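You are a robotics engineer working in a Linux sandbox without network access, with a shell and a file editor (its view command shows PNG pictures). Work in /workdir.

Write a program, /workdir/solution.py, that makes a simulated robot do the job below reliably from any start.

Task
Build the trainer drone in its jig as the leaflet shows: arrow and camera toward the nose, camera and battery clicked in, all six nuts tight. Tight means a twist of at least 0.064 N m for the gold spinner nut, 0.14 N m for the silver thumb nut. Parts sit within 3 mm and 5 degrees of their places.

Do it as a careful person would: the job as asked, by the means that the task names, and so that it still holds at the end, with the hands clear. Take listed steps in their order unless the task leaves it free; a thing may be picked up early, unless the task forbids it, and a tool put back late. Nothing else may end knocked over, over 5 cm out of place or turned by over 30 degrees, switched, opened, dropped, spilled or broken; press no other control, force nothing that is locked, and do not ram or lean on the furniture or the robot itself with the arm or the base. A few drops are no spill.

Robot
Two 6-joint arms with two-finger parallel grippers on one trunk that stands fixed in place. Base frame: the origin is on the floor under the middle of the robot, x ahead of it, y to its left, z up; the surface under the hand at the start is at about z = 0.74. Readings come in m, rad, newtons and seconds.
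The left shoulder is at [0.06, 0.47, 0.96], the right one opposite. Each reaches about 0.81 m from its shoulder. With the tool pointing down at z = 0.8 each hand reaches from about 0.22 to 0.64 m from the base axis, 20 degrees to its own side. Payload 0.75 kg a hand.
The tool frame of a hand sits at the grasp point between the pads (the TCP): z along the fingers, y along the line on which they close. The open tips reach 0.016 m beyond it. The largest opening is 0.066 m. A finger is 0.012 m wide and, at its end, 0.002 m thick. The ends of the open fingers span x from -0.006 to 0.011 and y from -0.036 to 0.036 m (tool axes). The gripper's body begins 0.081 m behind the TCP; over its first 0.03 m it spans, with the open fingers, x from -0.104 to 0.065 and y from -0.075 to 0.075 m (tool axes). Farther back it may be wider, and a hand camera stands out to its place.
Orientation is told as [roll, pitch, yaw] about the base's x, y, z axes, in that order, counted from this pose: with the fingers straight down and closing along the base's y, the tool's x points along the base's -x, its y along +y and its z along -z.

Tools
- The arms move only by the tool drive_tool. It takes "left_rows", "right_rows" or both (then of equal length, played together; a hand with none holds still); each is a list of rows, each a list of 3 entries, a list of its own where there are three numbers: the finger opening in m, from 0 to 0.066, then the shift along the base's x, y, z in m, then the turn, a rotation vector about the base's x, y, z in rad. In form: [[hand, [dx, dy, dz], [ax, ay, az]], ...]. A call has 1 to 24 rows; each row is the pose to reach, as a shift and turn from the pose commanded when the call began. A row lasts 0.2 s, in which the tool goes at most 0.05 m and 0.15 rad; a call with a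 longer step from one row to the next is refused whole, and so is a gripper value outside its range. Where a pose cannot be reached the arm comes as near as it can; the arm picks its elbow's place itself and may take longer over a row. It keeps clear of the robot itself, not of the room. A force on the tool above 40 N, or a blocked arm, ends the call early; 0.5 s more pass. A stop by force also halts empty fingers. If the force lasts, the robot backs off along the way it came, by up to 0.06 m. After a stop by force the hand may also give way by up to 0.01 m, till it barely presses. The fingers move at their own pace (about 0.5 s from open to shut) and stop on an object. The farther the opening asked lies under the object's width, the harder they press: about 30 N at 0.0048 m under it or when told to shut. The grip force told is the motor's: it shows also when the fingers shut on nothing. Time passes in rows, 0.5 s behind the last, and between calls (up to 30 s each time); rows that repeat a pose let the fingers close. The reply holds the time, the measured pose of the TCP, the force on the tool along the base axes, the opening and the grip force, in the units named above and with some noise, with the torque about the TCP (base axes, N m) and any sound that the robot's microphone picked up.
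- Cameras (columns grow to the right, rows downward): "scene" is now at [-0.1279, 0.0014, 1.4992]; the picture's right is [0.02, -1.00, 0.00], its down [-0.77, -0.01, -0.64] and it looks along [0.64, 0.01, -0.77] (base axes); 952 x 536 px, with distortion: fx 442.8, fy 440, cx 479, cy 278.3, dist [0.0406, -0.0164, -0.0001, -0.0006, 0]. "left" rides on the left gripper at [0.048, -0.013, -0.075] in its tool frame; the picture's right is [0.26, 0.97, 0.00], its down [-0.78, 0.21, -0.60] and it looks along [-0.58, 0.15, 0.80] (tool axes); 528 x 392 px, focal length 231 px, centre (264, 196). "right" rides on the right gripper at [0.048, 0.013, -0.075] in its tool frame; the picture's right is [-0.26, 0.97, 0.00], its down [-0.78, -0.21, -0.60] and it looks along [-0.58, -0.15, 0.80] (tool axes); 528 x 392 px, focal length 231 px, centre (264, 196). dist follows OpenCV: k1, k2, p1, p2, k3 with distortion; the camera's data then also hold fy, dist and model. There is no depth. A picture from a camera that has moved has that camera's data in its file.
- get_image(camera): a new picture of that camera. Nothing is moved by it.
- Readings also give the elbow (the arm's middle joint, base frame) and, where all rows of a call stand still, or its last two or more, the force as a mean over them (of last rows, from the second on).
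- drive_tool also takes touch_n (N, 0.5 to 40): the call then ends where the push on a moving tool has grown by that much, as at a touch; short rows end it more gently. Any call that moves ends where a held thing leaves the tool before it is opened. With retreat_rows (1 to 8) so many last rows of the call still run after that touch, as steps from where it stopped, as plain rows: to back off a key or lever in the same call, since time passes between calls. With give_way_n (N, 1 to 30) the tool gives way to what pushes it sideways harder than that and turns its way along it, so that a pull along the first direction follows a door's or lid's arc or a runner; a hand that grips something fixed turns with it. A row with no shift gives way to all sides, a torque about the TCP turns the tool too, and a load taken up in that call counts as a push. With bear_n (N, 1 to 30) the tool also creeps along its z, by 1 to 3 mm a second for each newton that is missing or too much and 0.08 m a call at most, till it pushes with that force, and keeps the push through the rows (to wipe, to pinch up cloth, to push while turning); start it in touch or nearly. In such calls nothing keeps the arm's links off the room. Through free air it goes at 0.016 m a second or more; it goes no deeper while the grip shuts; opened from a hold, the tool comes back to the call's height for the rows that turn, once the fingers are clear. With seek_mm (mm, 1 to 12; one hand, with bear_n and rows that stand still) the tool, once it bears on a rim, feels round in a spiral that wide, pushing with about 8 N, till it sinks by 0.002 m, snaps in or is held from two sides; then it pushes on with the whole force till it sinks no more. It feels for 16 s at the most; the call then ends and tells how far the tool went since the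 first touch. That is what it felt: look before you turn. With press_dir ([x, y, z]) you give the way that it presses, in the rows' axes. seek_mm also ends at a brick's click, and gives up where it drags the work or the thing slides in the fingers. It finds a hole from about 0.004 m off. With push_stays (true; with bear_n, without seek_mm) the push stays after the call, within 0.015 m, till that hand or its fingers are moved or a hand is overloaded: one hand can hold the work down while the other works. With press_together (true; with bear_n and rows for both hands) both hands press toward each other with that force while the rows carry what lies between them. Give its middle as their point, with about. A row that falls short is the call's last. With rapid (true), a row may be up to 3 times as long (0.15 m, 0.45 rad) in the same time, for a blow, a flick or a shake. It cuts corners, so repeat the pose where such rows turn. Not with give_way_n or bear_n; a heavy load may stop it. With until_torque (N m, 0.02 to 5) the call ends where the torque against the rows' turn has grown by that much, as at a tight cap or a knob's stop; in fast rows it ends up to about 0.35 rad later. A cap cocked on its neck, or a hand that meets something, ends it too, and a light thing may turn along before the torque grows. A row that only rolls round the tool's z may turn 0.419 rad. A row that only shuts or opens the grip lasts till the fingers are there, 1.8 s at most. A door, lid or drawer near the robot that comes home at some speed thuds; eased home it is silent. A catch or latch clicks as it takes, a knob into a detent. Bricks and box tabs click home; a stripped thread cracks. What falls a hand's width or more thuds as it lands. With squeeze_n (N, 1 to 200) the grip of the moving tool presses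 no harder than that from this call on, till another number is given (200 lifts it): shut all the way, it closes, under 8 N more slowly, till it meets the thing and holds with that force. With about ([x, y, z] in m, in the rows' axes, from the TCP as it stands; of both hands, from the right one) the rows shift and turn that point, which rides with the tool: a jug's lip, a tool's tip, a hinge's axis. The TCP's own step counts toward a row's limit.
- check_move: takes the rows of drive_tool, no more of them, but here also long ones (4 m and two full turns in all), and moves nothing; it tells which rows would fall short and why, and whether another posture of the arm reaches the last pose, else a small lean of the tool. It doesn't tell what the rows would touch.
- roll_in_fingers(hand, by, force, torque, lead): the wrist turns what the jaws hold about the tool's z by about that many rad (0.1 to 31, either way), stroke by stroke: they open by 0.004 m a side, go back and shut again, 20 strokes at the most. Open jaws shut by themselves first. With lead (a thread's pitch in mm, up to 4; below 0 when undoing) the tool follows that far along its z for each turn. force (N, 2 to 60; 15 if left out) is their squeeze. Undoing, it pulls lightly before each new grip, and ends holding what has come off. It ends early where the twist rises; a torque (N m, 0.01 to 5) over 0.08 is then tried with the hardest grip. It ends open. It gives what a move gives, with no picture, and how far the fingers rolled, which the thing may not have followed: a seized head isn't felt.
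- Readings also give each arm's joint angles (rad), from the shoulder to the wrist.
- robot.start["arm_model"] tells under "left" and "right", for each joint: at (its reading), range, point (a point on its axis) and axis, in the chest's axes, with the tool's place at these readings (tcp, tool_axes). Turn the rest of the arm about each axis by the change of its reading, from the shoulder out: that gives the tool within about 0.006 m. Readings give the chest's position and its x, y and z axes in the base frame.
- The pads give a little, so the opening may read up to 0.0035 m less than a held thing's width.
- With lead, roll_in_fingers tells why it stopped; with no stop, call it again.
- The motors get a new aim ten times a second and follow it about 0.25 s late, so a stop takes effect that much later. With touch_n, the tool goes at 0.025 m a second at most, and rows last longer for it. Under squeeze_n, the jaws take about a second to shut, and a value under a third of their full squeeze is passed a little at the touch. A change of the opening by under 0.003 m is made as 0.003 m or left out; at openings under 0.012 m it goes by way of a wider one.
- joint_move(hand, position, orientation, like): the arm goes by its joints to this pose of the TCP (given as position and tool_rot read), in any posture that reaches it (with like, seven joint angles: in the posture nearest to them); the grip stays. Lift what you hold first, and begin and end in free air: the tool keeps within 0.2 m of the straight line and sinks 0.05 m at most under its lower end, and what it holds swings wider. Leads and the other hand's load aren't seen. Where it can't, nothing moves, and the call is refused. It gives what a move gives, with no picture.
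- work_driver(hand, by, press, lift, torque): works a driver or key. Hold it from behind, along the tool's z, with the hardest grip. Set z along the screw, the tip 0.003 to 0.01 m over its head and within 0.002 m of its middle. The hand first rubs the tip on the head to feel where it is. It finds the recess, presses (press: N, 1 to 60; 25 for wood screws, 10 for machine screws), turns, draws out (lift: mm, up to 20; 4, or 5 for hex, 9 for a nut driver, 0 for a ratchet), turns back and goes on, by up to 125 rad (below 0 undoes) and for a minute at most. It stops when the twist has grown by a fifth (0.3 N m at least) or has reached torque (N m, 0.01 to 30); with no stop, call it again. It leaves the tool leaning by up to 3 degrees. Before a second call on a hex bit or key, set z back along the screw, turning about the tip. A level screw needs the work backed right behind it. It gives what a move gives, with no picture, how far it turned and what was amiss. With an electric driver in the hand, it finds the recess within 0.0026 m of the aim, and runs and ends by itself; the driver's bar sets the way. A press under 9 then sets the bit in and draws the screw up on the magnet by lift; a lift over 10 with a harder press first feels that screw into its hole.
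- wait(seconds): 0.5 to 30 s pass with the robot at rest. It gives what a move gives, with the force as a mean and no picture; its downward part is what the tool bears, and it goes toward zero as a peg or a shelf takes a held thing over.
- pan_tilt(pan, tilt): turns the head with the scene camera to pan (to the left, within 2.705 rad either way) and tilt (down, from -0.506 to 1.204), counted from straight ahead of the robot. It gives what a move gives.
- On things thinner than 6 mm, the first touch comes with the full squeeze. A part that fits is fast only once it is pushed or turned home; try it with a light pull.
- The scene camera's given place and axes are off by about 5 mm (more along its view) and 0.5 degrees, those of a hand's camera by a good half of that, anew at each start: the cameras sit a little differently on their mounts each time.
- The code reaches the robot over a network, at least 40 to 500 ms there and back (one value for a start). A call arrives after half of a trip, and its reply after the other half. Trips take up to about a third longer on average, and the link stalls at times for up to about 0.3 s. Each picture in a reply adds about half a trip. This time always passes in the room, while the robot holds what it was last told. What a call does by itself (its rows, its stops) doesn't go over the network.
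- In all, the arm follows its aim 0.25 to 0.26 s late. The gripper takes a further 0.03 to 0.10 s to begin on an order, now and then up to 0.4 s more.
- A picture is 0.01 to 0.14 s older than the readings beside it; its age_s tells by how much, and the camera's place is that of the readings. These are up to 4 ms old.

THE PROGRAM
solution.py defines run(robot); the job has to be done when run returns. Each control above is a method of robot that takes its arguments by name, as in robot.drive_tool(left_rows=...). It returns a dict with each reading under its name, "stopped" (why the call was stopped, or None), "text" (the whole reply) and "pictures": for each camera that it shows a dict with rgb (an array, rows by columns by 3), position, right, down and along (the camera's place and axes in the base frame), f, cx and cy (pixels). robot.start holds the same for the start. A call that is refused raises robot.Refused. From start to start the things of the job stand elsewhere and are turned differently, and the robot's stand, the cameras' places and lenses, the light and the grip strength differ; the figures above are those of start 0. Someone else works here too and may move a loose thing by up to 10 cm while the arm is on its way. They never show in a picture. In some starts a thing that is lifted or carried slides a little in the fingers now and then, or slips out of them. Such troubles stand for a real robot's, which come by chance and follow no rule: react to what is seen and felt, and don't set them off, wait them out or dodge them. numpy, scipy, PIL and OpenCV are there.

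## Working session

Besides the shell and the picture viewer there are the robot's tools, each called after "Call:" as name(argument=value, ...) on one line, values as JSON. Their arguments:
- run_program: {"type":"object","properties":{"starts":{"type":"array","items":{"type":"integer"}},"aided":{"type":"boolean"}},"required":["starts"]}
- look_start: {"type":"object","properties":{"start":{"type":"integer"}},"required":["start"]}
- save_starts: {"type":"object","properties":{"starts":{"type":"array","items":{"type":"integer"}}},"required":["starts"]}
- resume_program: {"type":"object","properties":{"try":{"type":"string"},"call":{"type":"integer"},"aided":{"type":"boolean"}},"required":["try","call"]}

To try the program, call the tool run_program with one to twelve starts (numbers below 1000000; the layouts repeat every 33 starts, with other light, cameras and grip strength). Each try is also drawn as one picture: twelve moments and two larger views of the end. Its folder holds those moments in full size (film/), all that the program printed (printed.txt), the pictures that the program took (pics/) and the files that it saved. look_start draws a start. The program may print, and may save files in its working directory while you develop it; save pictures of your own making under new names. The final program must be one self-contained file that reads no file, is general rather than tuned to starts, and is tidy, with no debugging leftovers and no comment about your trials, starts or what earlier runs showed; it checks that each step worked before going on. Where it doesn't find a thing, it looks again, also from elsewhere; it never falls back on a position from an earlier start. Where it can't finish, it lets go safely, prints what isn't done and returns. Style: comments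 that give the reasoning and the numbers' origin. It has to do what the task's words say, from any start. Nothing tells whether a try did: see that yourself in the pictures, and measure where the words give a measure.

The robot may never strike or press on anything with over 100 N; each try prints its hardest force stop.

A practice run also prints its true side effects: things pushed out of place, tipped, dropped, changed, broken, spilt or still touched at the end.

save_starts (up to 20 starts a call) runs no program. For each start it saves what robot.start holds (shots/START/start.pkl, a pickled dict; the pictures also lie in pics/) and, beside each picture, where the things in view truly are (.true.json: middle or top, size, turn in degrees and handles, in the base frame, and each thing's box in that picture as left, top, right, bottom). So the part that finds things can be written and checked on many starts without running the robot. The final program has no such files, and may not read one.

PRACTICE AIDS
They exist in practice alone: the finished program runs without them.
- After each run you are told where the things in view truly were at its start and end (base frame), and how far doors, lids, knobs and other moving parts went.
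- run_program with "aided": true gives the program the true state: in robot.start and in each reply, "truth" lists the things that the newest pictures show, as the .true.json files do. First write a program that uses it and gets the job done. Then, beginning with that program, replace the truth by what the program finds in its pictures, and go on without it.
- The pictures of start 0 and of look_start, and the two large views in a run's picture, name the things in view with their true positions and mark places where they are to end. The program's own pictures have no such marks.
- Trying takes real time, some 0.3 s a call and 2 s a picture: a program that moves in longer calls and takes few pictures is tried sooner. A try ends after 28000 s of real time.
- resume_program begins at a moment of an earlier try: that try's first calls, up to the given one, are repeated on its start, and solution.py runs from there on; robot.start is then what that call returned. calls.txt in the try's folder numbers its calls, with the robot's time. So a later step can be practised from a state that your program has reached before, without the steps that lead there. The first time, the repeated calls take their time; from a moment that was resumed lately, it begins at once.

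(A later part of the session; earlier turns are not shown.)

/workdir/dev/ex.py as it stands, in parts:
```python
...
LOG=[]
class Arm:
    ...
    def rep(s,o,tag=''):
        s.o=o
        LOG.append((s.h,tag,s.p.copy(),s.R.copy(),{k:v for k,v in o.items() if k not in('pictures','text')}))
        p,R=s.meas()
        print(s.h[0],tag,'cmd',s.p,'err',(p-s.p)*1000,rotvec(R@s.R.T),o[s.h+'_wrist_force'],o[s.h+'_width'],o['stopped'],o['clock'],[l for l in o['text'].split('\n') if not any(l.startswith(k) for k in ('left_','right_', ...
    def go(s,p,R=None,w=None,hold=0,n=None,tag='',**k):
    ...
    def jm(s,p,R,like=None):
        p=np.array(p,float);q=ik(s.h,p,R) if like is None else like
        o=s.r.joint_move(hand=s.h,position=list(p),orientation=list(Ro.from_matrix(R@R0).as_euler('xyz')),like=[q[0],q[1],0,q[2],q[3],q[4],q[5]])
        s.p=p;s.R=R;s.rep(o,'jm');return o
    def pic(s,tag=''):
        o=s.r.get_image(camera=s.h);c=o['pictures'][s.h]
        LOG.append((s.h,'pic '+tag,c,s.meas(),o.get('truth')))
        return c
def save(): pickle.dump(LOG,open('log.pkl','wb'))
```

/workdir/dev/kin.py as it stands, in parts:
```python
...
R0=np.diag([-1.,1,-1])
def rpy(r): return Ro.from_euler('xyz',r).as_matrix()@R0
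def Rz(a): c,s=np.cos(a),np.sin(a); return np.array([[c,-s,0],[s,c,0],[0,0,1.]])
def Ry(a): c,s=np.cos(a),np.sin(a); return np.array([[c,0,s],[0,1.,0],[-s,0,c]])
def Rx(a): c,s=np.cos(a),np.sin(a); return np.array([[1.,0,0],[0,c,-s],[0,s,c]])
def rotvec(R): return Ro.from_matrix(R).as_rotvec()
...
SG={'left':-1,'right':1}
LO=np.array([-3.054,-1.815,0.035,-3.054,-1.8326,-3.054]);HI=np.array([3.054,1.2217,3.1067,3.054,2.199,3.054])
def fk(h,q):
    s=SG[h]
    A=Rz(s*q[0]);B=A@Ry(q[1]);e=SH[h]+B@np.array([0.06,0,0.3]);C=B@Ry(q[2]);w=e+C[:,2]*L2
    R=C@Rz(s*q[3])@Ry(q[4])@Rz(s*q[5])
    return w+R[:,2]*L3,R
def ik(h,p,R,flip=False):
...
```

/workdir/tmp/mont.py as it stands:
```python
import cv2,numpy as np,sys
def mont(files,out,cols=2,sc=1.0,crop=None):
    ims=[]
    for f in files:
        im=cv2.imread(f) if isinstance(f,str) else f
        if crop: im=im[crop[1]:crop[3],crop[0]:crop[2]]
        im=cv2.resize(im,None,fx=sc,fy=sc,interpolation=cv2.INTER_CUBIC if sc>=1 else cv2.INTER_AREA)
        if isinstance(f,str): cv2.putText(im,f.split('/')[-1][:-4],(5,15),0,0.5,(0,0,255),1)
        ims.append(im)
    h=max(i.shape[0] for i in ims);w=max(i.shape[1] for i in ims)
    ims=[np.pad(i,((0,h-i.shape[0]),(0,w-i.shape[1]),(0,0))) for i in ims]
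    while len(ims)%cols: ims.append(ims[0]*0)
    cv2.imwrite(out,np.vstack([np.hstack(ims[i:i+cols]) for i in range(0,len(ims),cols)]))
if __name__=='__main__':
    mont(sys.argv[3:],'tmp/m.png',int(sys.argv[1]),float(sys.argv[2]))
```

View /workdir/tmp/m.png

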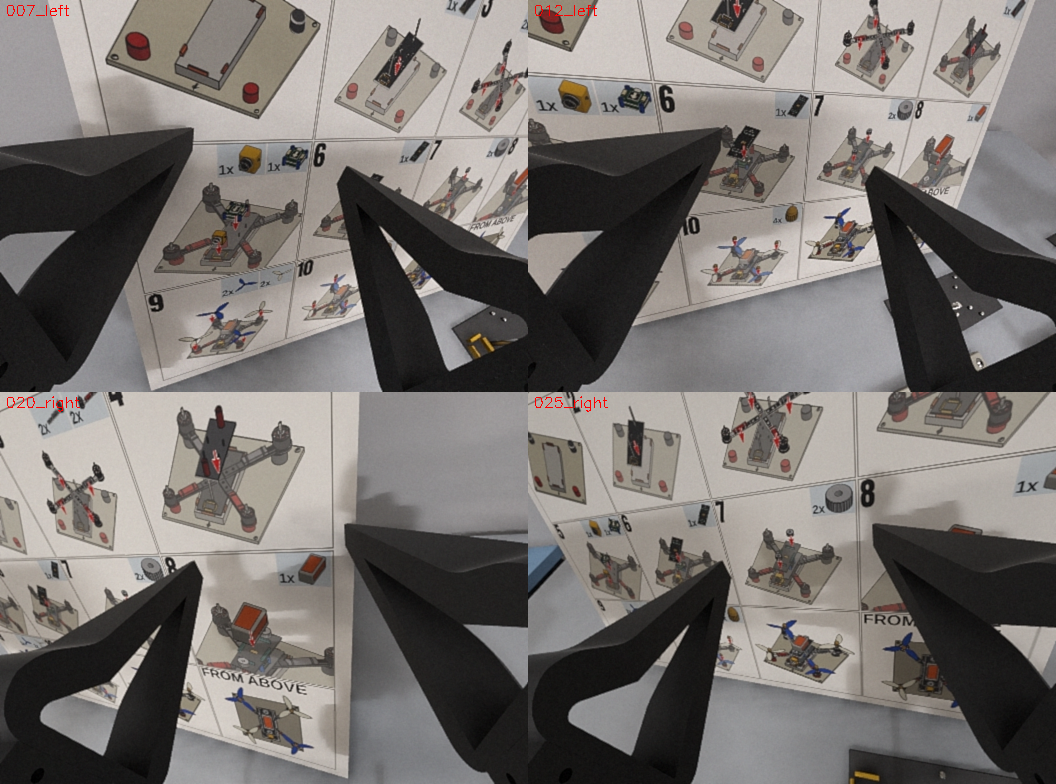

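```bash
cd /workdir; cat > tmp/t2.py <<'E'
import sys;sys.path.insert(0,'dev')
from ex import *
import cv2
L=pickle.load(open('runs/004_start0/log.pkl','rb'))
L=[l for l in L if l[1] in('j0','j1','j2','j3','j4','j5')]
qc=np.array([ik('right',l[2],l[3]) for l in L]);qm=np.array([ik('right',np.array(l[4]['right_position']),rpy(l[4]['right_tool_rot'])) for l in L])
q0=qc[39]
im=np.full((900,1500,3),255,np.uint8)
for j in range(6):
    y0=75+150*j;cv2.line(im,(0,y0),(1500,y0),(200,200,200))
    sc=1500 if j<3 else 800
    for arr,col in((qc,(255,0,0)),(qm,(0,0,255))):
        pts=np.array([[i*6.2,y0-(arr[i,j]-q0[j])*sc] for i in range(len(L))],np.int32)
        cv2.polylines(im,[pts],False,col,1)
        for p in pts: cv2.circle(im,tuple(p),2,col,-1)
cv2.imwrite('tmp/p.png',im)
for j in range(6): print(j,np.round((qm-qc)[j*40:j*40+40,j]*1000).astype(int))
E
python3 tmp/t2.py
```

```text
0 [-4 -4 -3  0 -1 -5 -5 -4 -2 -3  1  0  4  1  1  4  1  3  3  2  3  1  3  2  2  0  3  1  1  4 -1 -4 -2 -3 -4 -4 -3 -3 -4 -3]
1 [11  7  4  1  5  9  8  4  2  8 13 17 22 27 31 34 39 42 46 49 52 55 49 51 54 55 53 52 55 56 51 48 43 38 34 30 25 21 18 14]
2 [ 7  3  4  5  7 11  8  7  4  1  6  9  4  8  5  9  4 10 13  8 12 13  5 12  3  2  0 -3 -4 -2 -7 -4  2  0  0  3 -3  5  9 12]
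3 [-6 -4 -5 -1 -3 -7 -3 -4 -3 -7  5  0  0 -4  3 -2  3  4  2  4  2  4  5  6  5  3  5  7  6  7 -3 -4 -7 -2 -8 -2 -5 -4 -5 -3]
4 [-10  -8 -16 -10  -8  -6 -10  -8  -5  -6   2   5   7   9   3  10  11   2   9   9   4   9   4  10  -2   7  10  14  17   8  -1   2  -5   6  -1   8   1   9  -1   6]
5 [  1  -8  -2 -11  -3 -11  -8 -16 -10  -6   6  10   0   8   5  12   6  14   7   3  10   6  10   4  12   6  14   6  12   5  -5  -9  -7 -16   0   0  -5  -9  -5 -13]
```

View /workdir/tmp/p.png

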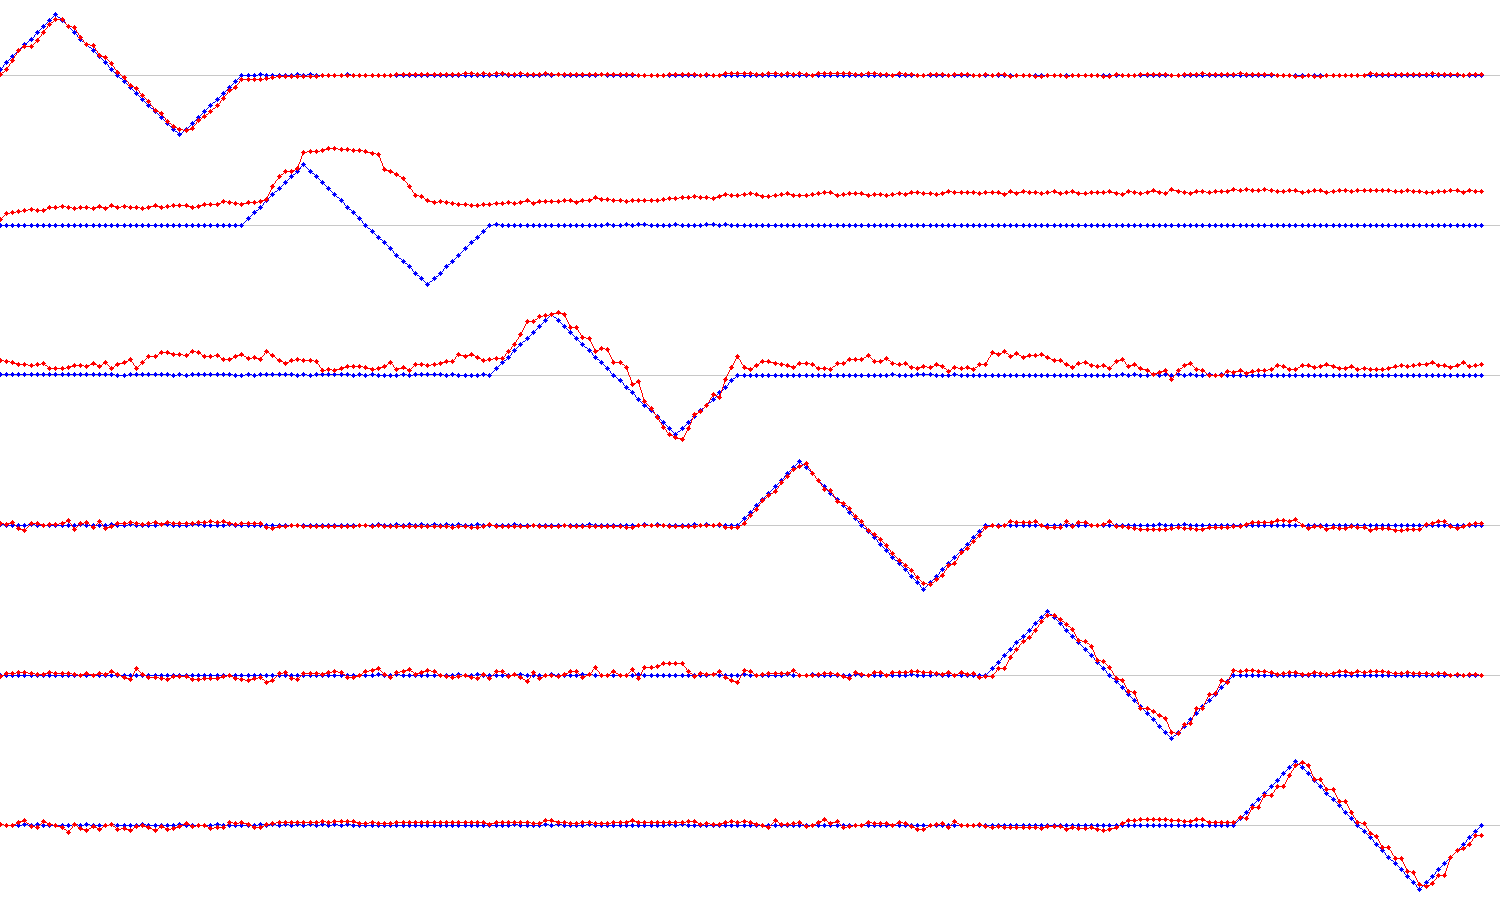

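```bash
cd /workdir; cat > solution.py <<'E'
import sys;sys.path.insert(0,'/workdir/dev')
from ex import *
def run(robot):
  t0=time.time()
  try:
    A={h:Arm(robot,h) for h in('left','right')}
    for h in A: A[h].go([0.3,-0.42*SG[h],1.0])
    a=A['right'];R=Rz(0.75)@Ry(-0.35)@R0;p0=np.array([0.5,-0.04,0.84])
    a.go(p0+[0,0,0.05],R);a.go(p0)
    for i in range(10): a.go(p0,tag='zero')
    for i in range(6): a.rep(robot.wait(seconds=0.5),'wait')
    for i in range(4): a.rep(robot.wait(seconds=5),'wait5')
    for i in range(10): a.go(p0+[0,0,-0.001*i],tag='dz')
    for i in range(10): a.go(p0+[0,0,-0.01-0.001*i],tag='dzh',hold=2)
    for i in range(10): a.go(p0+[0.001*i,0,-0.02],tag='dx')
    R=Rz(0.75)@Ry(-0.8)@R0
    a.go(p0+[0,0,0.05],R);a.go(p0)
    for i in range(10): a.go(p0+[0,0,-0.001*i],tag='dz')
    for i in range(10): a.go(p0+[0.001*i,0,-0.01],tag='dx')
    print(robot.check_move(right_rows=[[0.066,[0,0,0],[0,0,0]]])['text'])
    print(robot.check_move(right_rows=[[0.066,[0.3,0,0],[0,0,0]]])['text'])
    for i in range(30): print()
  finally: save()
E
cat > tmp/t3.py <<'E'
import sys,glob;sys.path.insert(0,'dev')
from ex import *
L=pickle.load(open(sorted(glob.glob('runs/*'))[-1]+'/log.pkl','rb'))
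for l in L[2:]:
    if l[1].startswith('pic'): continue
    h=l[0];o=l[4];p=np.array(o[h+'_position']);R=rpy(o[h+'_tool_rot'])
    qc=ik(h,l[2],l[3]);qm=ik(h,p,R)
    J=np.array([np.r_[(fk(h,qm+d)[0]-fk(h,qm)[0]),rotvec(fk(h,qm+d)[1]@fk(h,qm)[1].T)]/1e-5 for d in np.eye(6)*1e-5])
    tau=J@np.r_[o[h+'_wrist_force'],o[h+'_ft_torque']]
    print(l[1],np.round((p-[0.5,-0.04,0.84])*1000,1),np.round((qm-qc)*1000).astype(int),np.round(tau,2))
E
```

```text
(no output)
```

Call:
run_program(starts=[0])

```text
start 0: the program ran to its end; ended at 99 s after 78 calls; force stops 0; side effects: none; picture: runs/005_start0/film.png
truly, at the start (base frame, m): bottom plate middle [0.665, -0.165, 0.767], turned -176.0 degrees; red motor arm middle [0.364, -0.246, 0.76], turned -1.0 degrees; red motor arm middle [0.363, -0.144, 0.76], turned 82.0 degrees; grey motor arm middle [0.422, -0.346, 0.76], turned 76.0 degrees; grey motor arm middle [0.367, -0.516, 0.76], turned 72.0 degrees; clamp plate middle [0.533, -0.26, 0.765], turned -58.0 degrees; autopilot board middle [0.345, -0.029, 0.748], turned -146.0 degrees; battery plate middle [0.642, -0.459, 0.751], turned -84.0 degrees; white propeller middle [0.454, 0.327, 0.764], turned 0.0 degrees; blue propeller middle [0.586, 0.329, 0.764], turned 0.0 degrees; white propeller middle [0.454, 0.191, 0.764], turned 0.0 degrees; blue propeller middle [0.573, 0.205, 0.75], turned 6.0 degrees; yellow camera middle [0.354, 0.054, 0.751], turned 157.0 degrees; silver thumb nut middle [0.408, 0.092, 0.746], turned 147.0 degrees; silver thumb nut middle [0.523, 0.429, 0.746], turned -35.0 degrees; trainer battery middle [0.323, -0.381, 0.756], turned 45.0 degrees
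truly, at the end (base frame, m): bottom plate middle [0.665, -0.165, 0.767], turned -176.0 degrees; red motor arm middle [0.364, -0.246, 0.76], turned -1.0 degrees; red motor arm middle [0.363, -0.144, 0.76], turned 82.0 degrees; grey motor arm middle [0.422, -0.346, 0.76], turned 76.0 degrees; grey motor arm middle [0.367, -0.516, 0.76], turned 72.0 degrees; clamp plate middle [0.533, -0.26, 0.765], turned -58.0 degrees; autopilot board middle [0.345, -0.029, 0.748], turned -146.0 degrees; battery plate middle [0.642, -0.459, 0.751], turned -84.0 degrees; white propeller middle [0.454, 0.327, 0.764], turned 0.0 degrees; blue propeller middle [0.586, 0.329, 0.764], turned 0.0 degrees; white propeller middle [0.454, 0.191, 0.764], turned 0.0 degrees; blue propeller middle [0.573, 0.205, 0.75], turned 6.0 degrees; yellow camera middle [0.354, 0.054, 0.751], turned 157.0 degrees; silver thumb nut middle [0.408, 0.092, 0.746], turned 147.0 degrees; silver thumb nut middle [0.523, 0.429, 0.746], turned -35.0 degrees; trainer battery middle [0.323, -0.381, 0.756], turned 45.0 degrees

r dz cmd [ 0.5  -0.04  0.84] err [ 0.3 -3.1  4.1] [0.0082 0.0076 0.0115] [2.4, 1.4, 5.2] 0.0661 None 81.4 []
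r dz cmd [ 0.5   -0.04   0.839] err [-0.3 -3.2  2.6] [0.0054 0.0105 0.0125] [-2.0, -1.7, 4.8] 0.0661 None 82.3 []
r dz cmd [ 0.5   -0.04   0.838] err [-0.1 -3.1  2.7] [0.0066 0.0103 0.0112] [-1.6, -0.6, 5.8] 0.0661 None 83.2 []
r dz cmd [ 0.5   -0.04   0.837] err [-0.2 -3.2  2.1] [0.0066 0.0103 0.0112] [-1.7, -0.7, 5.5] 0.0661 None 84.1 []
r dz cmd [ 0.5   -0.04   0.836] err [-0.2 -3.1  2.6] [0.0066 0.0103 0.0112] [-1.7, -0.9, 5.7] 0.0661 None 85.0 []
r dz cmd [ 0.5   -0.04   0.835] err [ 0.  -2.5  3.5] [0.0088 0.0069 0.0105] [2.8, 1.6, 5.8] 0.0661 None 85.9 []
r dz cmd [ 0.5   -0.04   0.834] err [-0.2 -2.6  4.1] [0.0075 0.0083 0.0105] [1.9, 0.2, 5.8] 0.0661 None 86.8 []
r dz cmd [ 0.5   -0.04   0.833] err [-0.9 -3.1  1.7] [0.0054 0.0105 0.0115] [-2.4, -2.7, 5.2] 0.0661 None 87.7 []
r dz cmd [ 0.5   -0.04   0.832] err [-0.8 -3.   2.5] [0.0054 0.0105 0.0135] [1.0, -0.2, 6.1] 0.0661 None 88.6 []
r dz cmd [ 0.5   -0.04   0.831] err [-0.8 -2.8  2.8] [0.0044 0.0096 0.012 ] [-1.1, -0.9, 6.0] 0.0661 None 89.5 []
r dx cmd [ 0.5  -0.04  0.83] err [-0.9 -3.   2.6] [0.0054 0.0105 0.0115] [-0.7, -0.9, 5.9] 0.0661 None 90.4 []
r dx cmd [ 0.501 -0.04   0.83 ] err [-2.1 -3.   1.2] [0.0054 0.0105 0.0135] [-5.9, -4.2, 3.6] 0.0661 None 91.3 []
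r dx cmd [ 0.502 -0.04   0.83 ] err [-3.3 -3.   0.6] [0.003  0.0111 0.014 ] [-7.9, -6.5, 4.6] 0.0661 None 92.2 []
r dx cmd [ 0.503 -0.04   0.83 ] err [-4.5 -2.7 -0.7] [0.0027 0.0135 0.0174] [-12.7, -10.6, 3.8] 0.0661 None 93.1 []
r dx cmd [ 0.504 -0.04   0.83 ] err [-5.3 -2.6 -0.8] [0.0027 0.0135 0.0154] [-12.7, -10.6, 4.1] 0.0661 None 94.0 []
r dx cmd [ 0.505 -0.04   0.83 ] err [-5.2 -3.1 -0.2] [0.0041 0.012  0.0174] [-13.5, -10.5, 4.1] 0.0661 None 94.9 []
r dx cmd [ 0.506 -0.04   0.83 ] err [-4.8 -3.2 -1.1] [0.0041 0.012  0.0174] [-13.7, -10.7, 3.3] 0.0661 None 95.7 []
r dx cmd [ 0.507 -0.04   0.83 ] err [-4.8 -2.3 -0.3] [0.0041 0.012  0.0154] [-12.1, -11.6, 2.6] 0.0661 None 96.6 []
r dx cmd [ 0.508 -0.04   0.83 ] err [-4.8 -2.1  0.4] [0.0054 0.0106 0.0175] [-13.9, -10.0, 4.8] 0.0661 None 97.5 []
r dx cmd [ 0.509 -0.04   0.83 ] err [-5.1 -2.1  0.2] [0.0054 0.0106 0.0155] [-13.5, -10.5, 3.9] 0.0661 None 98.4 []
every row is in reach
right hand would fall short: row 1 (row 1: joint 2 at its end (1 is at the shoulder); short by 0.142 m and 0.0 rad; no clear posture reaches the last pose from here)
```

```bash
cd /workdir; python3 tmp/t3.py
```

```text
 [-1.7 -3.8 47.5] [-8 -9 24 18 -7 -7] [-0.6   2.46  6.12 -0.24  4.19 -0.01]
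 [-1.6 -3.   4.6] [ -8 -17  17  24   3 -17] [ 0.26 -3.25 -2.54  0.   -0.7  -0.03]
zero [-1.6 -2.8  3.5] [ -8 -16  17  24   1 -17] [-0.37 -3.31 -2.51 -0.15 -0.63 -0.04]
zero [-1.8 -2.9  3.1] [ -8 -16  19  24   0 -17] [-0.03 -2.85 -2.13 -0.1  -0.51 -0.03]
zero [-1.9 -2.9  2.8] [ -7 -16  20  24  -1 -17] [-0.42 -2.69 -1.73 -0.18 -0.25 -0.03]
zero [-2.1 -2.9  2.4] [ -7 -14  18  24   1 -17] [-0.05 -2.46 -1.42 -0.04 -0.06 -0.  ]
zero [-2.3 -3.2  2. ] [ -7 -15  21  24  -1 -17] [-0.25 -2.58 -1.4  -0.17 -0.04 -0.07]
zero [-2.5 -3.2  1.7] [ -7 -16  23  24  -3 -16] [-0.38 -2.14 -0.98 -0.14  0.17 -0.02]
zero [-2.5 -3.3  1.5] [ -7 -15  22  22  -1 -15] [ 0.22 -2.33 -0.6  -0.01  0.49 -0.01]
zero [-2.6 -3.3  1.2] [ -7 -15  23  22  -2 -15] [-0.31 -1.76 -0.18 -0.17  0.65 -0.05]
zero [-2.6 -3.3  1. ] [ -7 -14  23  22  -3 -15] [ 0.23 -1.36  0.14  0.01  0.75 -0.02]
zero [-2.7 -3.2  0.7] [ -6 -14  23  22  -3 -15] [ 0.13 -1.12  0.3  -0.04  0.78 -0.05]
wait [-2.8 -3.2  0.4] [ -6 -14  24  22  -4 -15] [ 0.54 -1.94 -0.19  0.09  0.67 -0.02]
wait [-2.9 -3.2  0. ] [ -6 -12  22  22  -2 -15] [-0.02 -1.66 -0.03 -0.06  0.68 -0.03]
wait [-3.  -3.2 -0.2] [ -6 -12  23  22  -3 -15] [ 0.05 -0.92  0.5   0.    0.85 -0.  ]
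wait [-3.  -3.2 -0.5] [ -6 -12  23  22  -3 -15] [ 0.52 -1.51  0.04  0.07  0.66 -0.04]
wait [-3.  -3.2 -0.6] [ -6 -12  23  22  -4 -15] [-0.6  -0.86  0.58 -0.21  0.87 -0.02]
wait [-3.1 -3.2 -0.9] [ -6 -12  24  22  -5 -14] [-0.03 -1.3   0.2  -0.03  0.72 -0.01]
wait5 [-3.4 -3.1 -1.8] [ -5 -11  24  22  -5 -14] [-0.09 -0.5   0.61 -0.04  0.74  0.04]
wait5 [-3.7 -3.  -2.7] [ -5  -9  23  23  -4 -16] [ 0.1  -1.13  0.22 -0.01  0.65 -0.01]
wait5 [-3.7 -3.2 -3.3] [ -5  -8  25  23  -6 -16] [-0.22 -0.69  0.44 -0.08  0.64 -0.02]
wait5 [-3.8 -3.  -4. ] [ -5  -6  22  23  -4 -16] [-0.16 -0.62  0.31 -0.05  0.5   0.  ]
dz [-3.8 -3.  -4.1] [ -5  -6  22  23  -4 -16] [-0.24 -0.47  0.42 -0.06  0.54  0.04]
dz [-3.8 -3.  -4.2] [ -5  -7  21  23  -2 -16] [0.78 0.26 1.85 0.24 1.47 0.04]
dz [-3.7 -3.  -4.3] [ -5  -8  20  23   0 -16] [ 0.22 -0.62  0.9   0.03  1.13 -0.01]
dz [-3.4 -2.8 -4.3] [ -6  -9  19  24   0 -20] [ 0.76 -1.79 -0.48  0.12  0.5  -0.05]
dz [-2.9 -2.5 -4.2] [ -6 -11  21  25  -4 -21] [-0.24 -1.3  -0.21 -0.08  0.54  0.  ]
dz [-2.6 -2.2 -4.3] [ -6 -12  20  24  -4 -19] [ 0.71 -2.5  -1.    0.13  0.3  -0.04]
dz [-2.6 -2.3 -4.6] [ -6 -14  20  24  -3 -20] [ 0.53 -1.9  -0.75  0.09  0.27 -0.03]
dz [-2.6 -2.3 -4.6] [ -6 -15  19  24  -1 -20] [ 0.47 -2.03 -0.06  0.1   0.91 -0.02]
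dz [-2.2 -2.  -5. ] [ -6 -16  19  24  -3 -20] [ 0.45 -2.95 -2.68  0.08 -0.9   0.  ]
dz [-2.3 -2.3 -7.1] [ -6 -14  20  24  -3 -20] [-0.   -2.11 -0.38 -0.04  0.68 -0.03]
dzh [-2.3 -2.4 -7.5] [ -6 -14  17  24   2 -20] [ 0.4  -1.92 -0.24  0.07  0.72 -0.03]
dzh [-2.5 -2.5 -9.1] [ -7 -13  17  26   1 -22] [ 0.49 -0.33  1.7   0.08  1.72 -0.  ]
dzh [-2.1 -2.2 -9.6] [ -7 -14  18  26  -1 -22] [ 0.23 -3.56 -3.25  0.05 -1.16 -0.01]
dzh [ -2.2  -2.3 -10. ] [ -7 -15  18  26   0 -22] [-0.16 -2.13 -1.1  -0.04  0.08 -0.  ]
dzh [ -1.9  -2.1 -10.3] [ -6 -16  18  25  -1 -21] [ 0.75 -2.85 -1.8   0.18 -0.22 -0.  ]
dzh [ -1.7  -2.  -11. ] [ -6 -17  19  24  -3 -20] [ 0.22 -3.15 -2.55 -0.02 -0.73 -0.01]
dzh [ -2.   -2.5 -12.5] [ -7 -19  24  24  -7 -20] [-0.12 -3.48 -2.79 -0.09 -0.8  -0.04]
dzh [ -2.   -2.3 -13.1] [ -6 -19  23  24  -5 -20] [ 0.03 -2.91 -2.03 -0.07 -0.39 -0.03]
dzh [ -2.2  -2.7 -15.5] [ -7 -16  22  26  -4 -23] [ 0.13 -2.54 -1.2   0.02  0.14 -0.  ]
dzh [ -1.9  -2.5 -15.8] [ -7 -17  21  25  -3 -22] [-0.06 -2.42 -1.79 -0.05 -0.34 -0.01]
dx [ -1.6  -2.3 -16.1] [ -7 -18  20  25  -4 -22] [-0.61 -3.51 -2.65 -0.17 -0.71 -0.02]
dx [ -2.2  -2.6 -18.9] [ -6 -16  27  26  -8 -21] [ 0.15 -1.02  1.5  -0.02  1.67 -0.02]
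dx [ -2.4  -3.  -20.5] [ -4 -16  32  24 -10 -19] [ 0.21  2.19  6.29 -0.02  4.1  -0.02]
dx [ -1.6  -3.  -20.1] [ -4 -18  35  24 -12 -20] [ 0.33  1.55  5.65 -0.02  3.8  -0.03]
dx [ -0.3  -2.1 -20.5] [ -4 -14  29  24 -10 -19] [ 0.51  1.82  6.07  0.04  4.08 -0.04]
dx [  0.3  -2.4 -21.6] [ -3 -14  32  21 -12 -16] [ 0.02  2.13  6.18 -0.07  4.07 -0.01]
dx [  1.2  -2.7 -21.7] [ -3 -15  34  21 -13 -16] [0.47 1.83 5.86 0.04 3.91 0.01]
dx [  1.9  -2.2 -20.7] [ -2 -16  33  20 -11 -15] [ 1.1   1.85  5.86  0.18  3.9  -0.02]
dx [  3.   -2.7 -20.9] [ -3 -19  39  22 -16 -17] [-0.05  2.01  6.19 -0.07  4.11  0.  ]
dx [  4.3  -2.2 -20.7] [ -3 -15  31  23 -10 -18] [0.42 2.53 6.25 0.02 4.04 0.  ]
 [-2.  -4.8 27. ] [ -12   34    2  106    9 -113] [-0.12  1.29 -3.85 -0.04 -1.91 -0.04]
 [ 0.3 -3.   4.4] [ -12  -14    9  190    3 -197] [-0.87 -3.57 -3.06 -0.01 -0.94  0.02]
dz [ 0.3 -3.1  4.1] [ -12  -14   10  191    2 -198] [-0.45 -3.08 -2.43  0.02 -0.7   0.03]
dz [-0.3 -3.2  1.6] [ -12  -12   10  198    4 -205] [ 0.11 -2.18 -0.55 -0.02  0.13 -0.02]
dz [-0.1 -3.1  0.7] [ -11  -11    9  198    3 -204] [ 0.47 -2.95 -1.29 -0.04 -0.18 -0.06]
dz [-0.2 -3.2 -0.9] [ -11  -10   10  202    1 -208] [ 0.47 -2.75 -1.13 -0.06 -0.13 -0.07]
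dz [-0.2 -3.1 -1.4] [ -11  -11   10  204    2 -210] [ 0.37 -2.84 -1.15 -0.07 -0.13 -0.08]
dz [ 0.  -2.5 -1.5] [ -10  -12   10  193   -1 -198] [-0.5  -3.51 -2.79  0.03 -0.84  0.05]
dz [-0.2 -2.6 -1.9] [ -10  -14    9  196    3 -201] [-0.75 -3.3  -2.26  0.02 -0.6   0.05]
dz [-0.9 -3.1 -5.3] [ -10  -11   12  207    0 -212] [-0.18 -2.27 -0.34  0.06  0.23  0.06]
dz [-0.8 -3.  -5.5] [ -11  -12   11  227    3 -234] [-0.5  -3.36 -2.05 -0.01 -0.5   0.01]
dz [-0.8 -2.8 -6.2] [ -10  -12   10  206    3 -213] [ 0.09 -3.05 -1.37  0.04 -0.21  0.03]
dx [-0.9 -3.  -7.4] [ -10  -12   11  218    2 -224] [-0.04 -3.05 -1.45 -0.08 -0.27 -0.08]
dx [-1.1 -3.  -8.8] [  -9  -12   16  221   -3 -227] [ 0.71 -1.07  1.18 -0.02  0.7  -0.04]
dx [-1.3 -3.  -9.4] [  -7  -13   19  199   -3 -205] [ 0.55 -1.48  1.6  -0.    0.79 -0.02]
dx [ -1.5  -2.7 -10.7] [  -6  -12   21  223   -3 -230] [ 0.82 -0.47  3.66 -0.05  1.49 -0.07]
dx [ -1.3  -2.6 -10.8] [  -4  -13   24  195   -5 -199] [ 0.85 -0.58  3.61 -0.03  1.52 -0.06]
dx [ -0.2  -3.1 -10.2] [  -6  -15   27  216   -7 -223] [ 1.17 -0.69  3.61 -0.05  1.43 -0.07]
dx [  1.2  -3.2 -11.1] [  -6  -12   26  219   -8 -226] [ 1.1  -0.19  3.96 -0.02  1.55 -0.04]
dx [  2.2  -2.3 -10.3] [  -4  -12   23  189   -5 -193] [-0.05  0.2   4.08  0.07  1.59  0.09]
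dx [ 3.2 -2.1 -9.6] [  -5  -14   23  201   -6 -207] [ 1.51 -1.17  3.26 -0.02  1.31 -0.06]
dx [ 3.9 -2.1 -9.8] [  -4  -14   24  181   -7 -185] [ 1.14 -0.6   3.62 -0.03  1.44 -0.06]
```

```bash
cd /workdir
cat >> dev/ex.py <<'E'
CAM={'left':(np.array([0.048,-0.013,-0.075]),np.array([[0.26,0.97,0],[-0.78,0.21,-0.6],[-0.58,0.15,0.8]]).T),
     'right':(np.array([0.048,0.013,-0.075]),np.array([[-0.26,0.97,0],[-0.78,-0.21,-0.6],[-0.58,-0.15,0.8]]).T)}
def okq(h,p,R):
    q=ik(h,p,R)
    return q is not None and np.all(q>LO+.08) and np.all(q<HI-.06) and q[4]>0.3 and q[2]>0.5 and q[4]<1.9
def view(h,T,d,yaw,lean,uv=(264,110),roll=0):
    R=Rz(yaw)@Ry(-lean)@Rx(roll)@R0;c,Rc=CAM[h]
    r=Rc@np.array([(uv[0]-264)/231,(uv[1]-196)/231,1]);r/=np.linalg.norm(r)
    return np.array(T)-R@(c+r*d),R
def lowest(p,R):
    pts=np.array([[x,y,-0.081] for x in(-0.104,0.065) for y in(-0.075,0.075)]+[[0,y,0.016] for y in(-0.036,0.036)])
    return (p+pts@R.T)[:,2].min()
E
cat > solution.py <<'E'
import sys;sys.path.insert(0,'/workdir/dev')
from ex import *
import ex,io,contextlib
def run(robot):
  with contextlib.redirect_stdout(open('out.txt','w')): run2(robot)
def run2(robot):
  rng=np.random.default_rng(0)
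  try:
    A={h:Arm(robot,h) for h in('left','right')}
    for h in A: A[h].jm([0.25,-0.42*SG[h],1.0],R0)
    o=robot.get_image(camera='scene');LOG.append(('scene','pic',o['pictures']['scene'],None,o.get('truth')))
    for h in A:
        a=A[h];n=0
        while n<22:
            T=np.array([0.505,-0.045,0.76])+rng.normal(size=3)*[0.03,0.03,0]
            p,R=view(h,T,rng.uniform(0.15,0.33),SG[h]*rng.uniform(-1.2,2.6),rng.uniform(-0.5,0.6),(264,rng.uniform(70,130)),rng.normal()*0.15)
            if okq(h,p,R) and lowest(p,R)>0.82:
                try: a.jm(p+[0,0,0.0],R)
                except robot.Refused: continue
                a.pic('jig');n+=1
        a.jm([0.25,-0.42*SG[h],1.0],R0)
    things=[('bottom',[0.665,-0.165,0.745],0.81,10),('clamp',[0.533,-0.26,0.755],0.81,8),('bplate',[0.642,-0.459,0.75],0.79,8),('arm',[0.364,-0.246,0.755],0.80,8),('garm',[0.367,-0.516,0.755],0.80,6),('battery',[0.323,-0.381,0.756],0.80,8),
      ('board',[0.345,-0.029,0.75],0.79,8),('camera',[0.354,0.054,0.751],0.785,8),('thumb',[0.523,0.429,0.746],0.785,5),('gold',[0.35,0.12,0.746],0.785,6),('prop',[0.586,0.329,0.764],0.79,6)]
    last=None
    for name,T,zm,N in things:
        h='right' if T[1]<0 else 'left';a=A[h];n=0;k=0
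        if last and last!=h: A[last].jm([0.25,-0.42*SG[last],1.0],R0)
        last=h
        while n<N and k<100000:
            k+=1
            p,R=view(h,T,rng.uniform(0.11,0.17),rng.uniform(-3.1,3.1),rng.uniform(-0.4,0.6),(264,rng.uniform(80,160)),rng.normal()*0.15)
            if okq(h,p,R) and lowest(p,R)>zm and okq(h,p+[0,0,0.06],R):
                try: a.jm(p+[0,0,0.06],R)
                except robot.Refused: continue
                a.go(p+[0,0,0.01]);a.pic(name);n+=1;a.go(p+[0,0,0.07])
  finally: save()
E
```

```text
(no output)
```

Call:
run_program(starts=[0], aided=true)

```text
start 0: the program ran to its end; ended at 500 s after 418 calls; force stops 0; side effects: none; picture: runs/006_start0/film.png
truly, at the start (base frame, m): bottom plate middle [0.665, -0.165, 0.767], turned -176.0 degrees; red motor arm middle [0.364, -0.246, 0.76], turned -1.0 degrees; red motor arm middle [0.363, -0.144, 0.76], turned 82.0 degrees; grey motor arm middle [0.422, -0.346, 0.76], turned 76.0 degrees; grey motor arm middle [0.367, -0.516, 0.76], turned 72.0 degrees; clamp plate middle [0.533, -0.26, 0.765], turned -58.0 degrees; autopilot board middle [0.345, -0.029, 0.748], turned -146.0 degrees; battery plate middle [0.642, -0.459, 0.751], turned -84.0 degrees; white propeller middle [0.454, 0.327, 0.764], turned 0.0 degrees; blue propeller middle [0.586, 0.329, 0.764], turned 0.0 degrees; white propeller middle [0.454, 0.191, 0.764], turned 0.0 degrees; blue propeller middle [0.573, 0.205, 0.75], turned 6.0 degrees; yellow camera middle [0.354, 0.054, 0.751], turned 157.0 degrees; silver thumb nut middle [0.408, 0.092, 0.746], turned 147.0 degrees; silver thumb nut middle [0.523, 0.429, 0.746], turned -35.0 degrees; trainer battery middle [0.323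, -0.381, 0.756], turned 45.0 degrees
truly, at the end (base frame, m): bottom plate middle [0.665, -0.165, 0.767], turned -176.0 degrees; red motor arm middle [0.364, -0.246, 0.76], turned -1.0 degrees; red motor arm middle [0.363, -0.144, 0.76], turned 82.0 degrees; grey motor arm middle [0.422, -0.346, 0.76], turned 76.0 degrees; grey motor arm middle [0.452, -0.526, 0.76], turned 36.0 degrees; clamp plate middle [0.533, -0.26, 0.765], turned -58.0 degrees; autopilot board middle [0.345, -0.029, 0.748], turned -146.0 degrees; battery plate middle [0.642, -0.459, 0.751], turned -84.0 degrees; white propeller middle [0.454, 0.327, 0.764], turned 0.0 degrees; blue propeller middle [0.586, 0.329, 0.764], turned 0.0 degrees; white propeller middle [0.454, 0.191, 0.764], turned 0.0 degrees; blue propeller middle [0.573, 0.205, 0.75], turned 6.0 degrees; yellow camera middle [0.354, 0.054, 0.751], turned 157.0 degrees; silver thumb nut middle [0.408, 0.092, 0.746], turned 147.0 degrees; silver thumb nut middle [0.523, 0.429, 0.746], turned -35.0 degrees; trainer battery middle [0.323, -0.381, 0.756], turned 45.0 degrees
```

```bash
cd /workdir; cat > tmp/t4.py <<'E'
import sys,glob;sys.path.insert(0,'dev');sys.path.insert(0,'tmp')
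from ex import *
from mont import mont
import cv2
L=[l for l in pickle.load(open('runs/006_start0/log.pkl','rb')) if l[1].startswith('pic')]
def im(i,crop=None):
    a=L[i][2]['rgb'][...,::-1].copy()
    if crop: a=a[crop[1]:crop[3],crop[0]:crop[2]].copy()
    cv2.putText(a,str(i),(3,12),0,0.4,(0,0,255),1);return a
if __name__=='__main__':
    print([(i,l[0][0],l[1][4:]) for i,l in enumerate(L) if i==0 or L[i-1][1]!=l[1] or L[i-1][0]!=l[0]])
    mont([im(i,(120,10,420,250)) for i in range(45,77)],'tmp/m.png',8,0.8)
E
python3 tmp/t4.py
```

```text
[(0, 's', ''), (1, 'l', 'jig'), (23, 'r', 'jig'), (45, 'r', 'bottom'), (55, 'r', 'clamp'), (63, 'r', 'bplate'), (71, 'r', 'arm'), (79, 'r', 'garm'), (85, 'r', 'battery'), (93, 'r', 'board'), (101, 'l', 'camera'), (109, 'l', 'thumb'), (114, 'l', 'gold'), (120, 'l', 'prop')]
```

View /workdir/tmp/m.png

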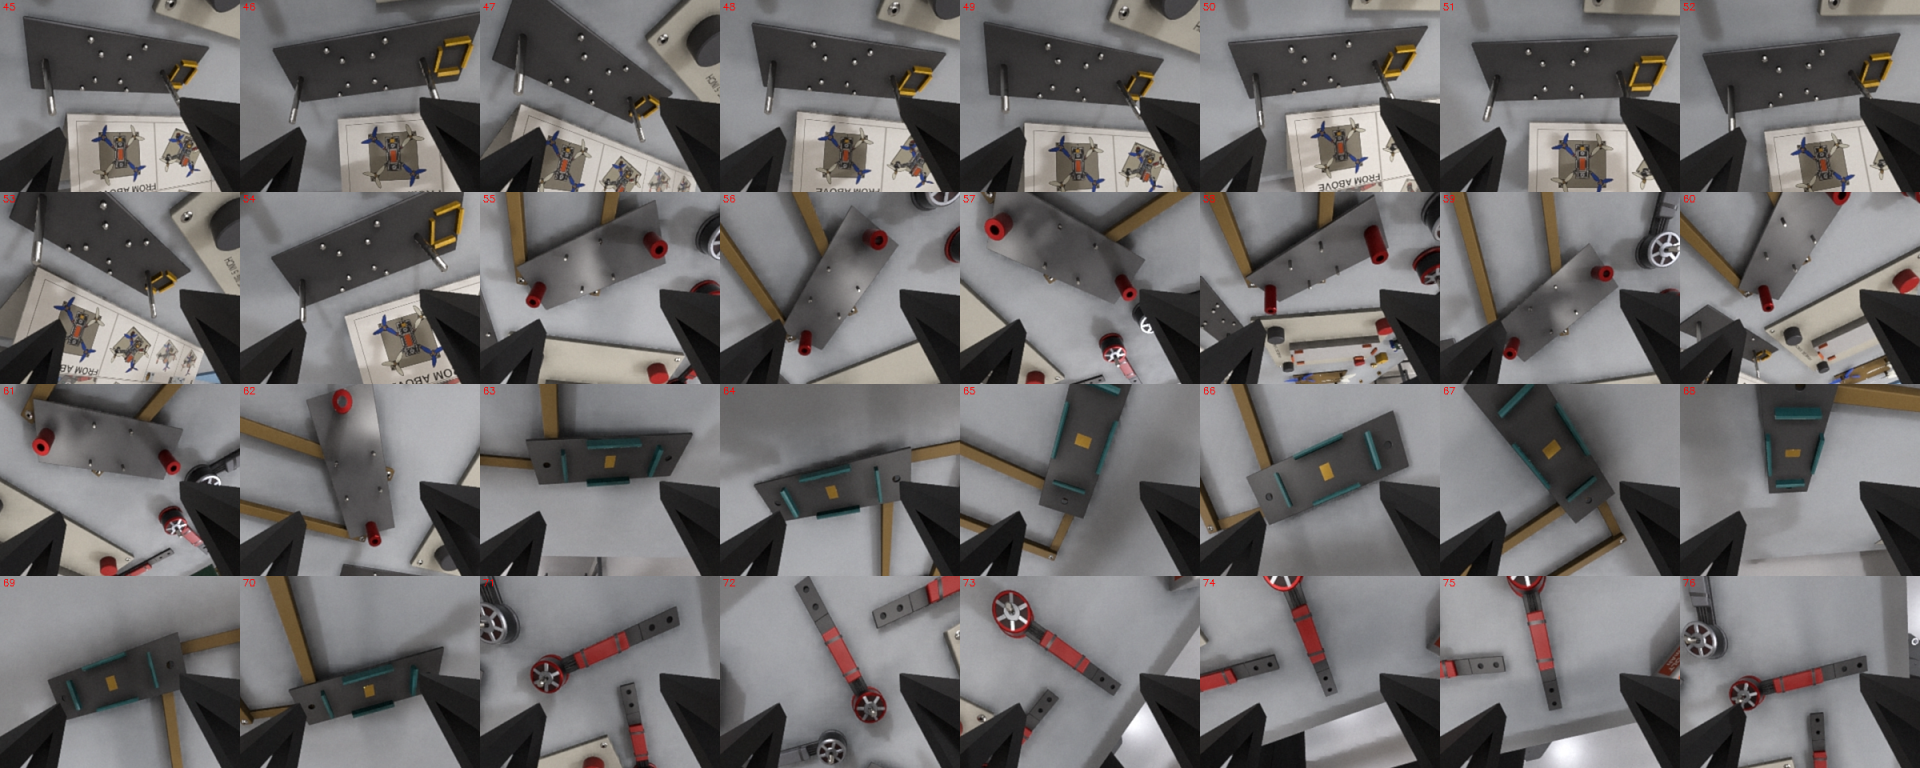

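```bash
cd /workdir; cat > tmp/t5.py <<'E'
from t4 import *
a=sys.argv
mont([im(int(i),tuple(int(x) for x in a[3].split(','))) for i in a[4:]],'tmp/m.png',int(a[1]),float(a[2]))
E
python3 tmp/t5.py 3 2.2 130,20,420,200 46 51 55 58 66 70 71 73 76
```

```text
(no output)
```

View /workdir/tmp/m.png

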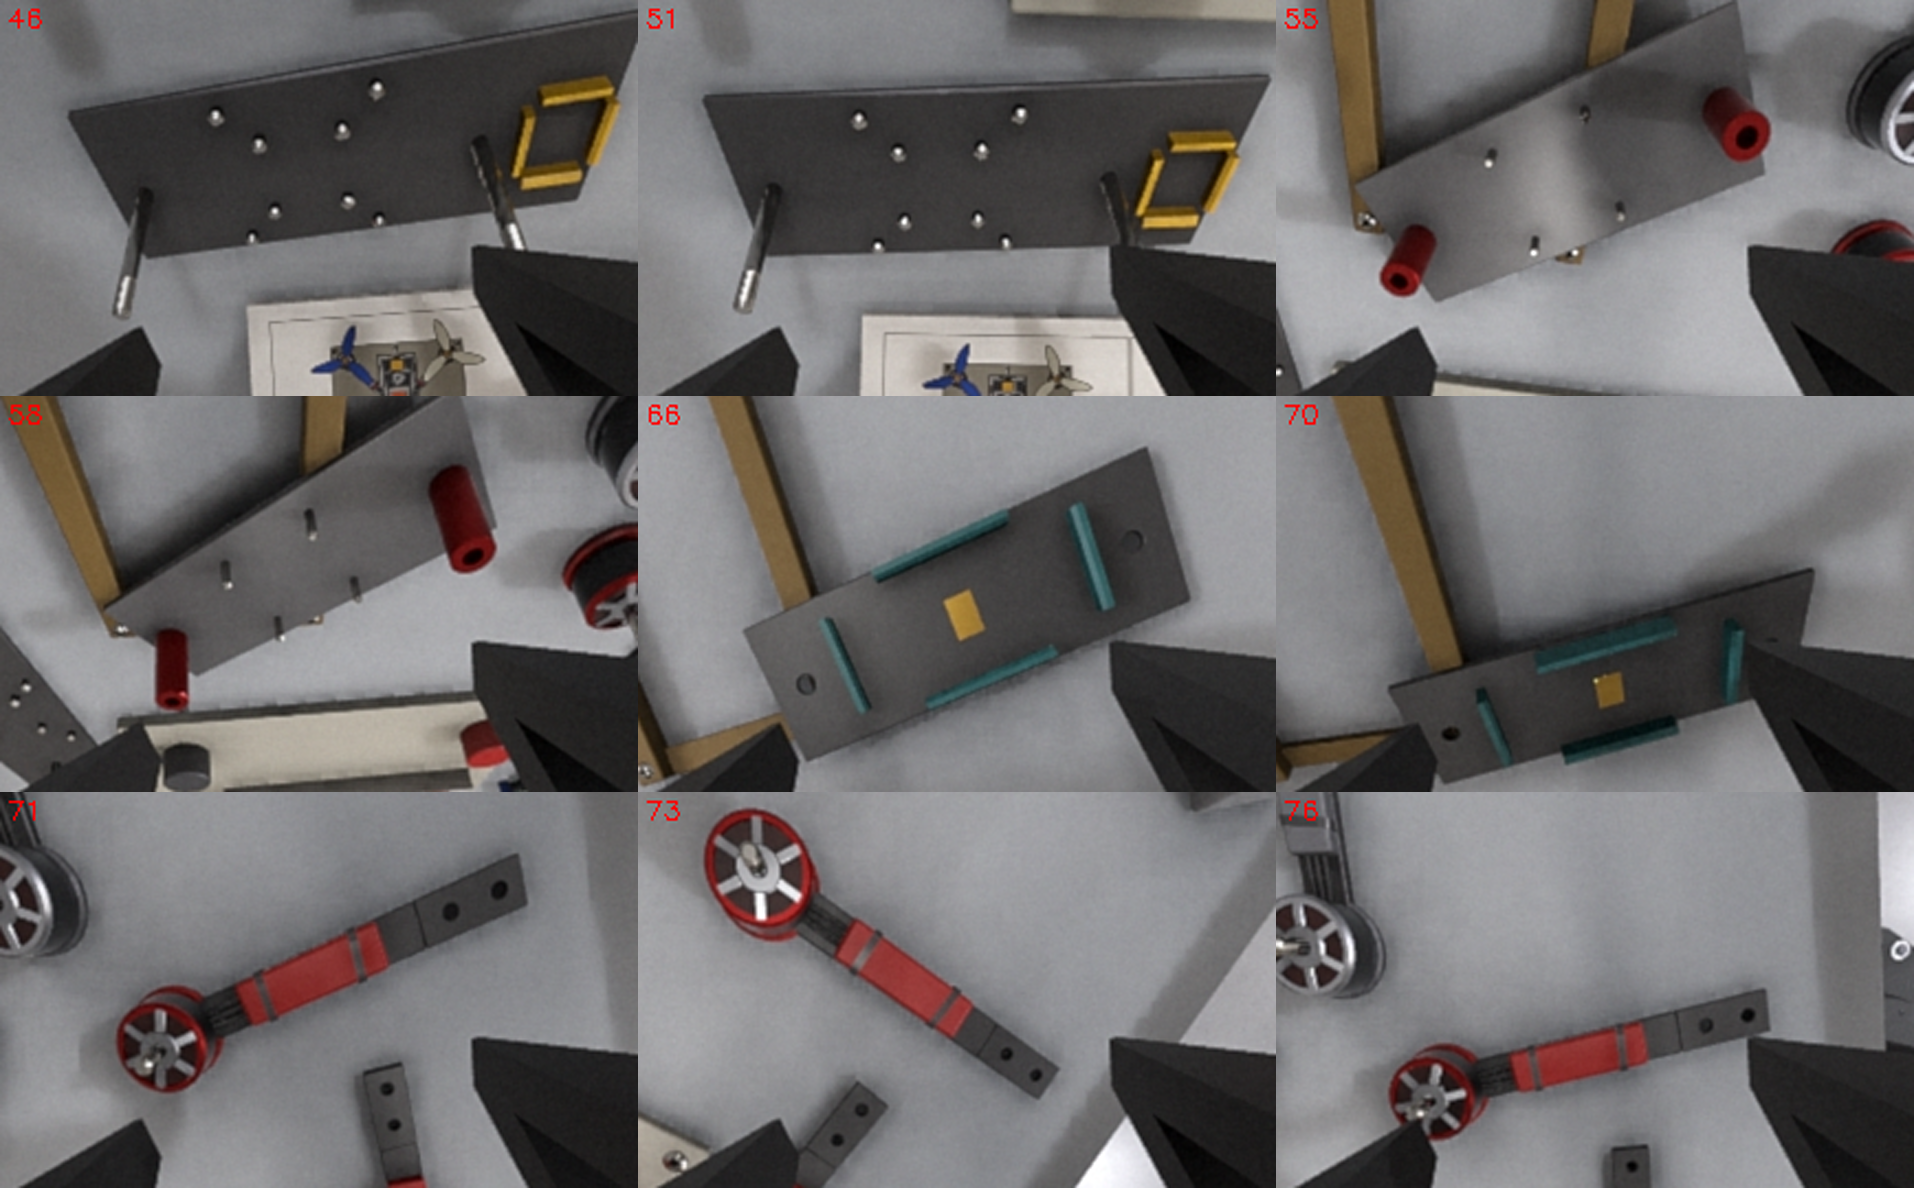

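```bash
cd /workdir; python3 tmp/t5.py 8 1.5 190,40,350,200 85 86 87 88 89 90 91 92 93 94 95 96 97 98 99 100 101 102 103 104 105 106 107 108 109 110 111 114 115 116 117 118 119 120 121 122; cp tmp/m.png tmp/m2.png
```

```text
(no output)
```

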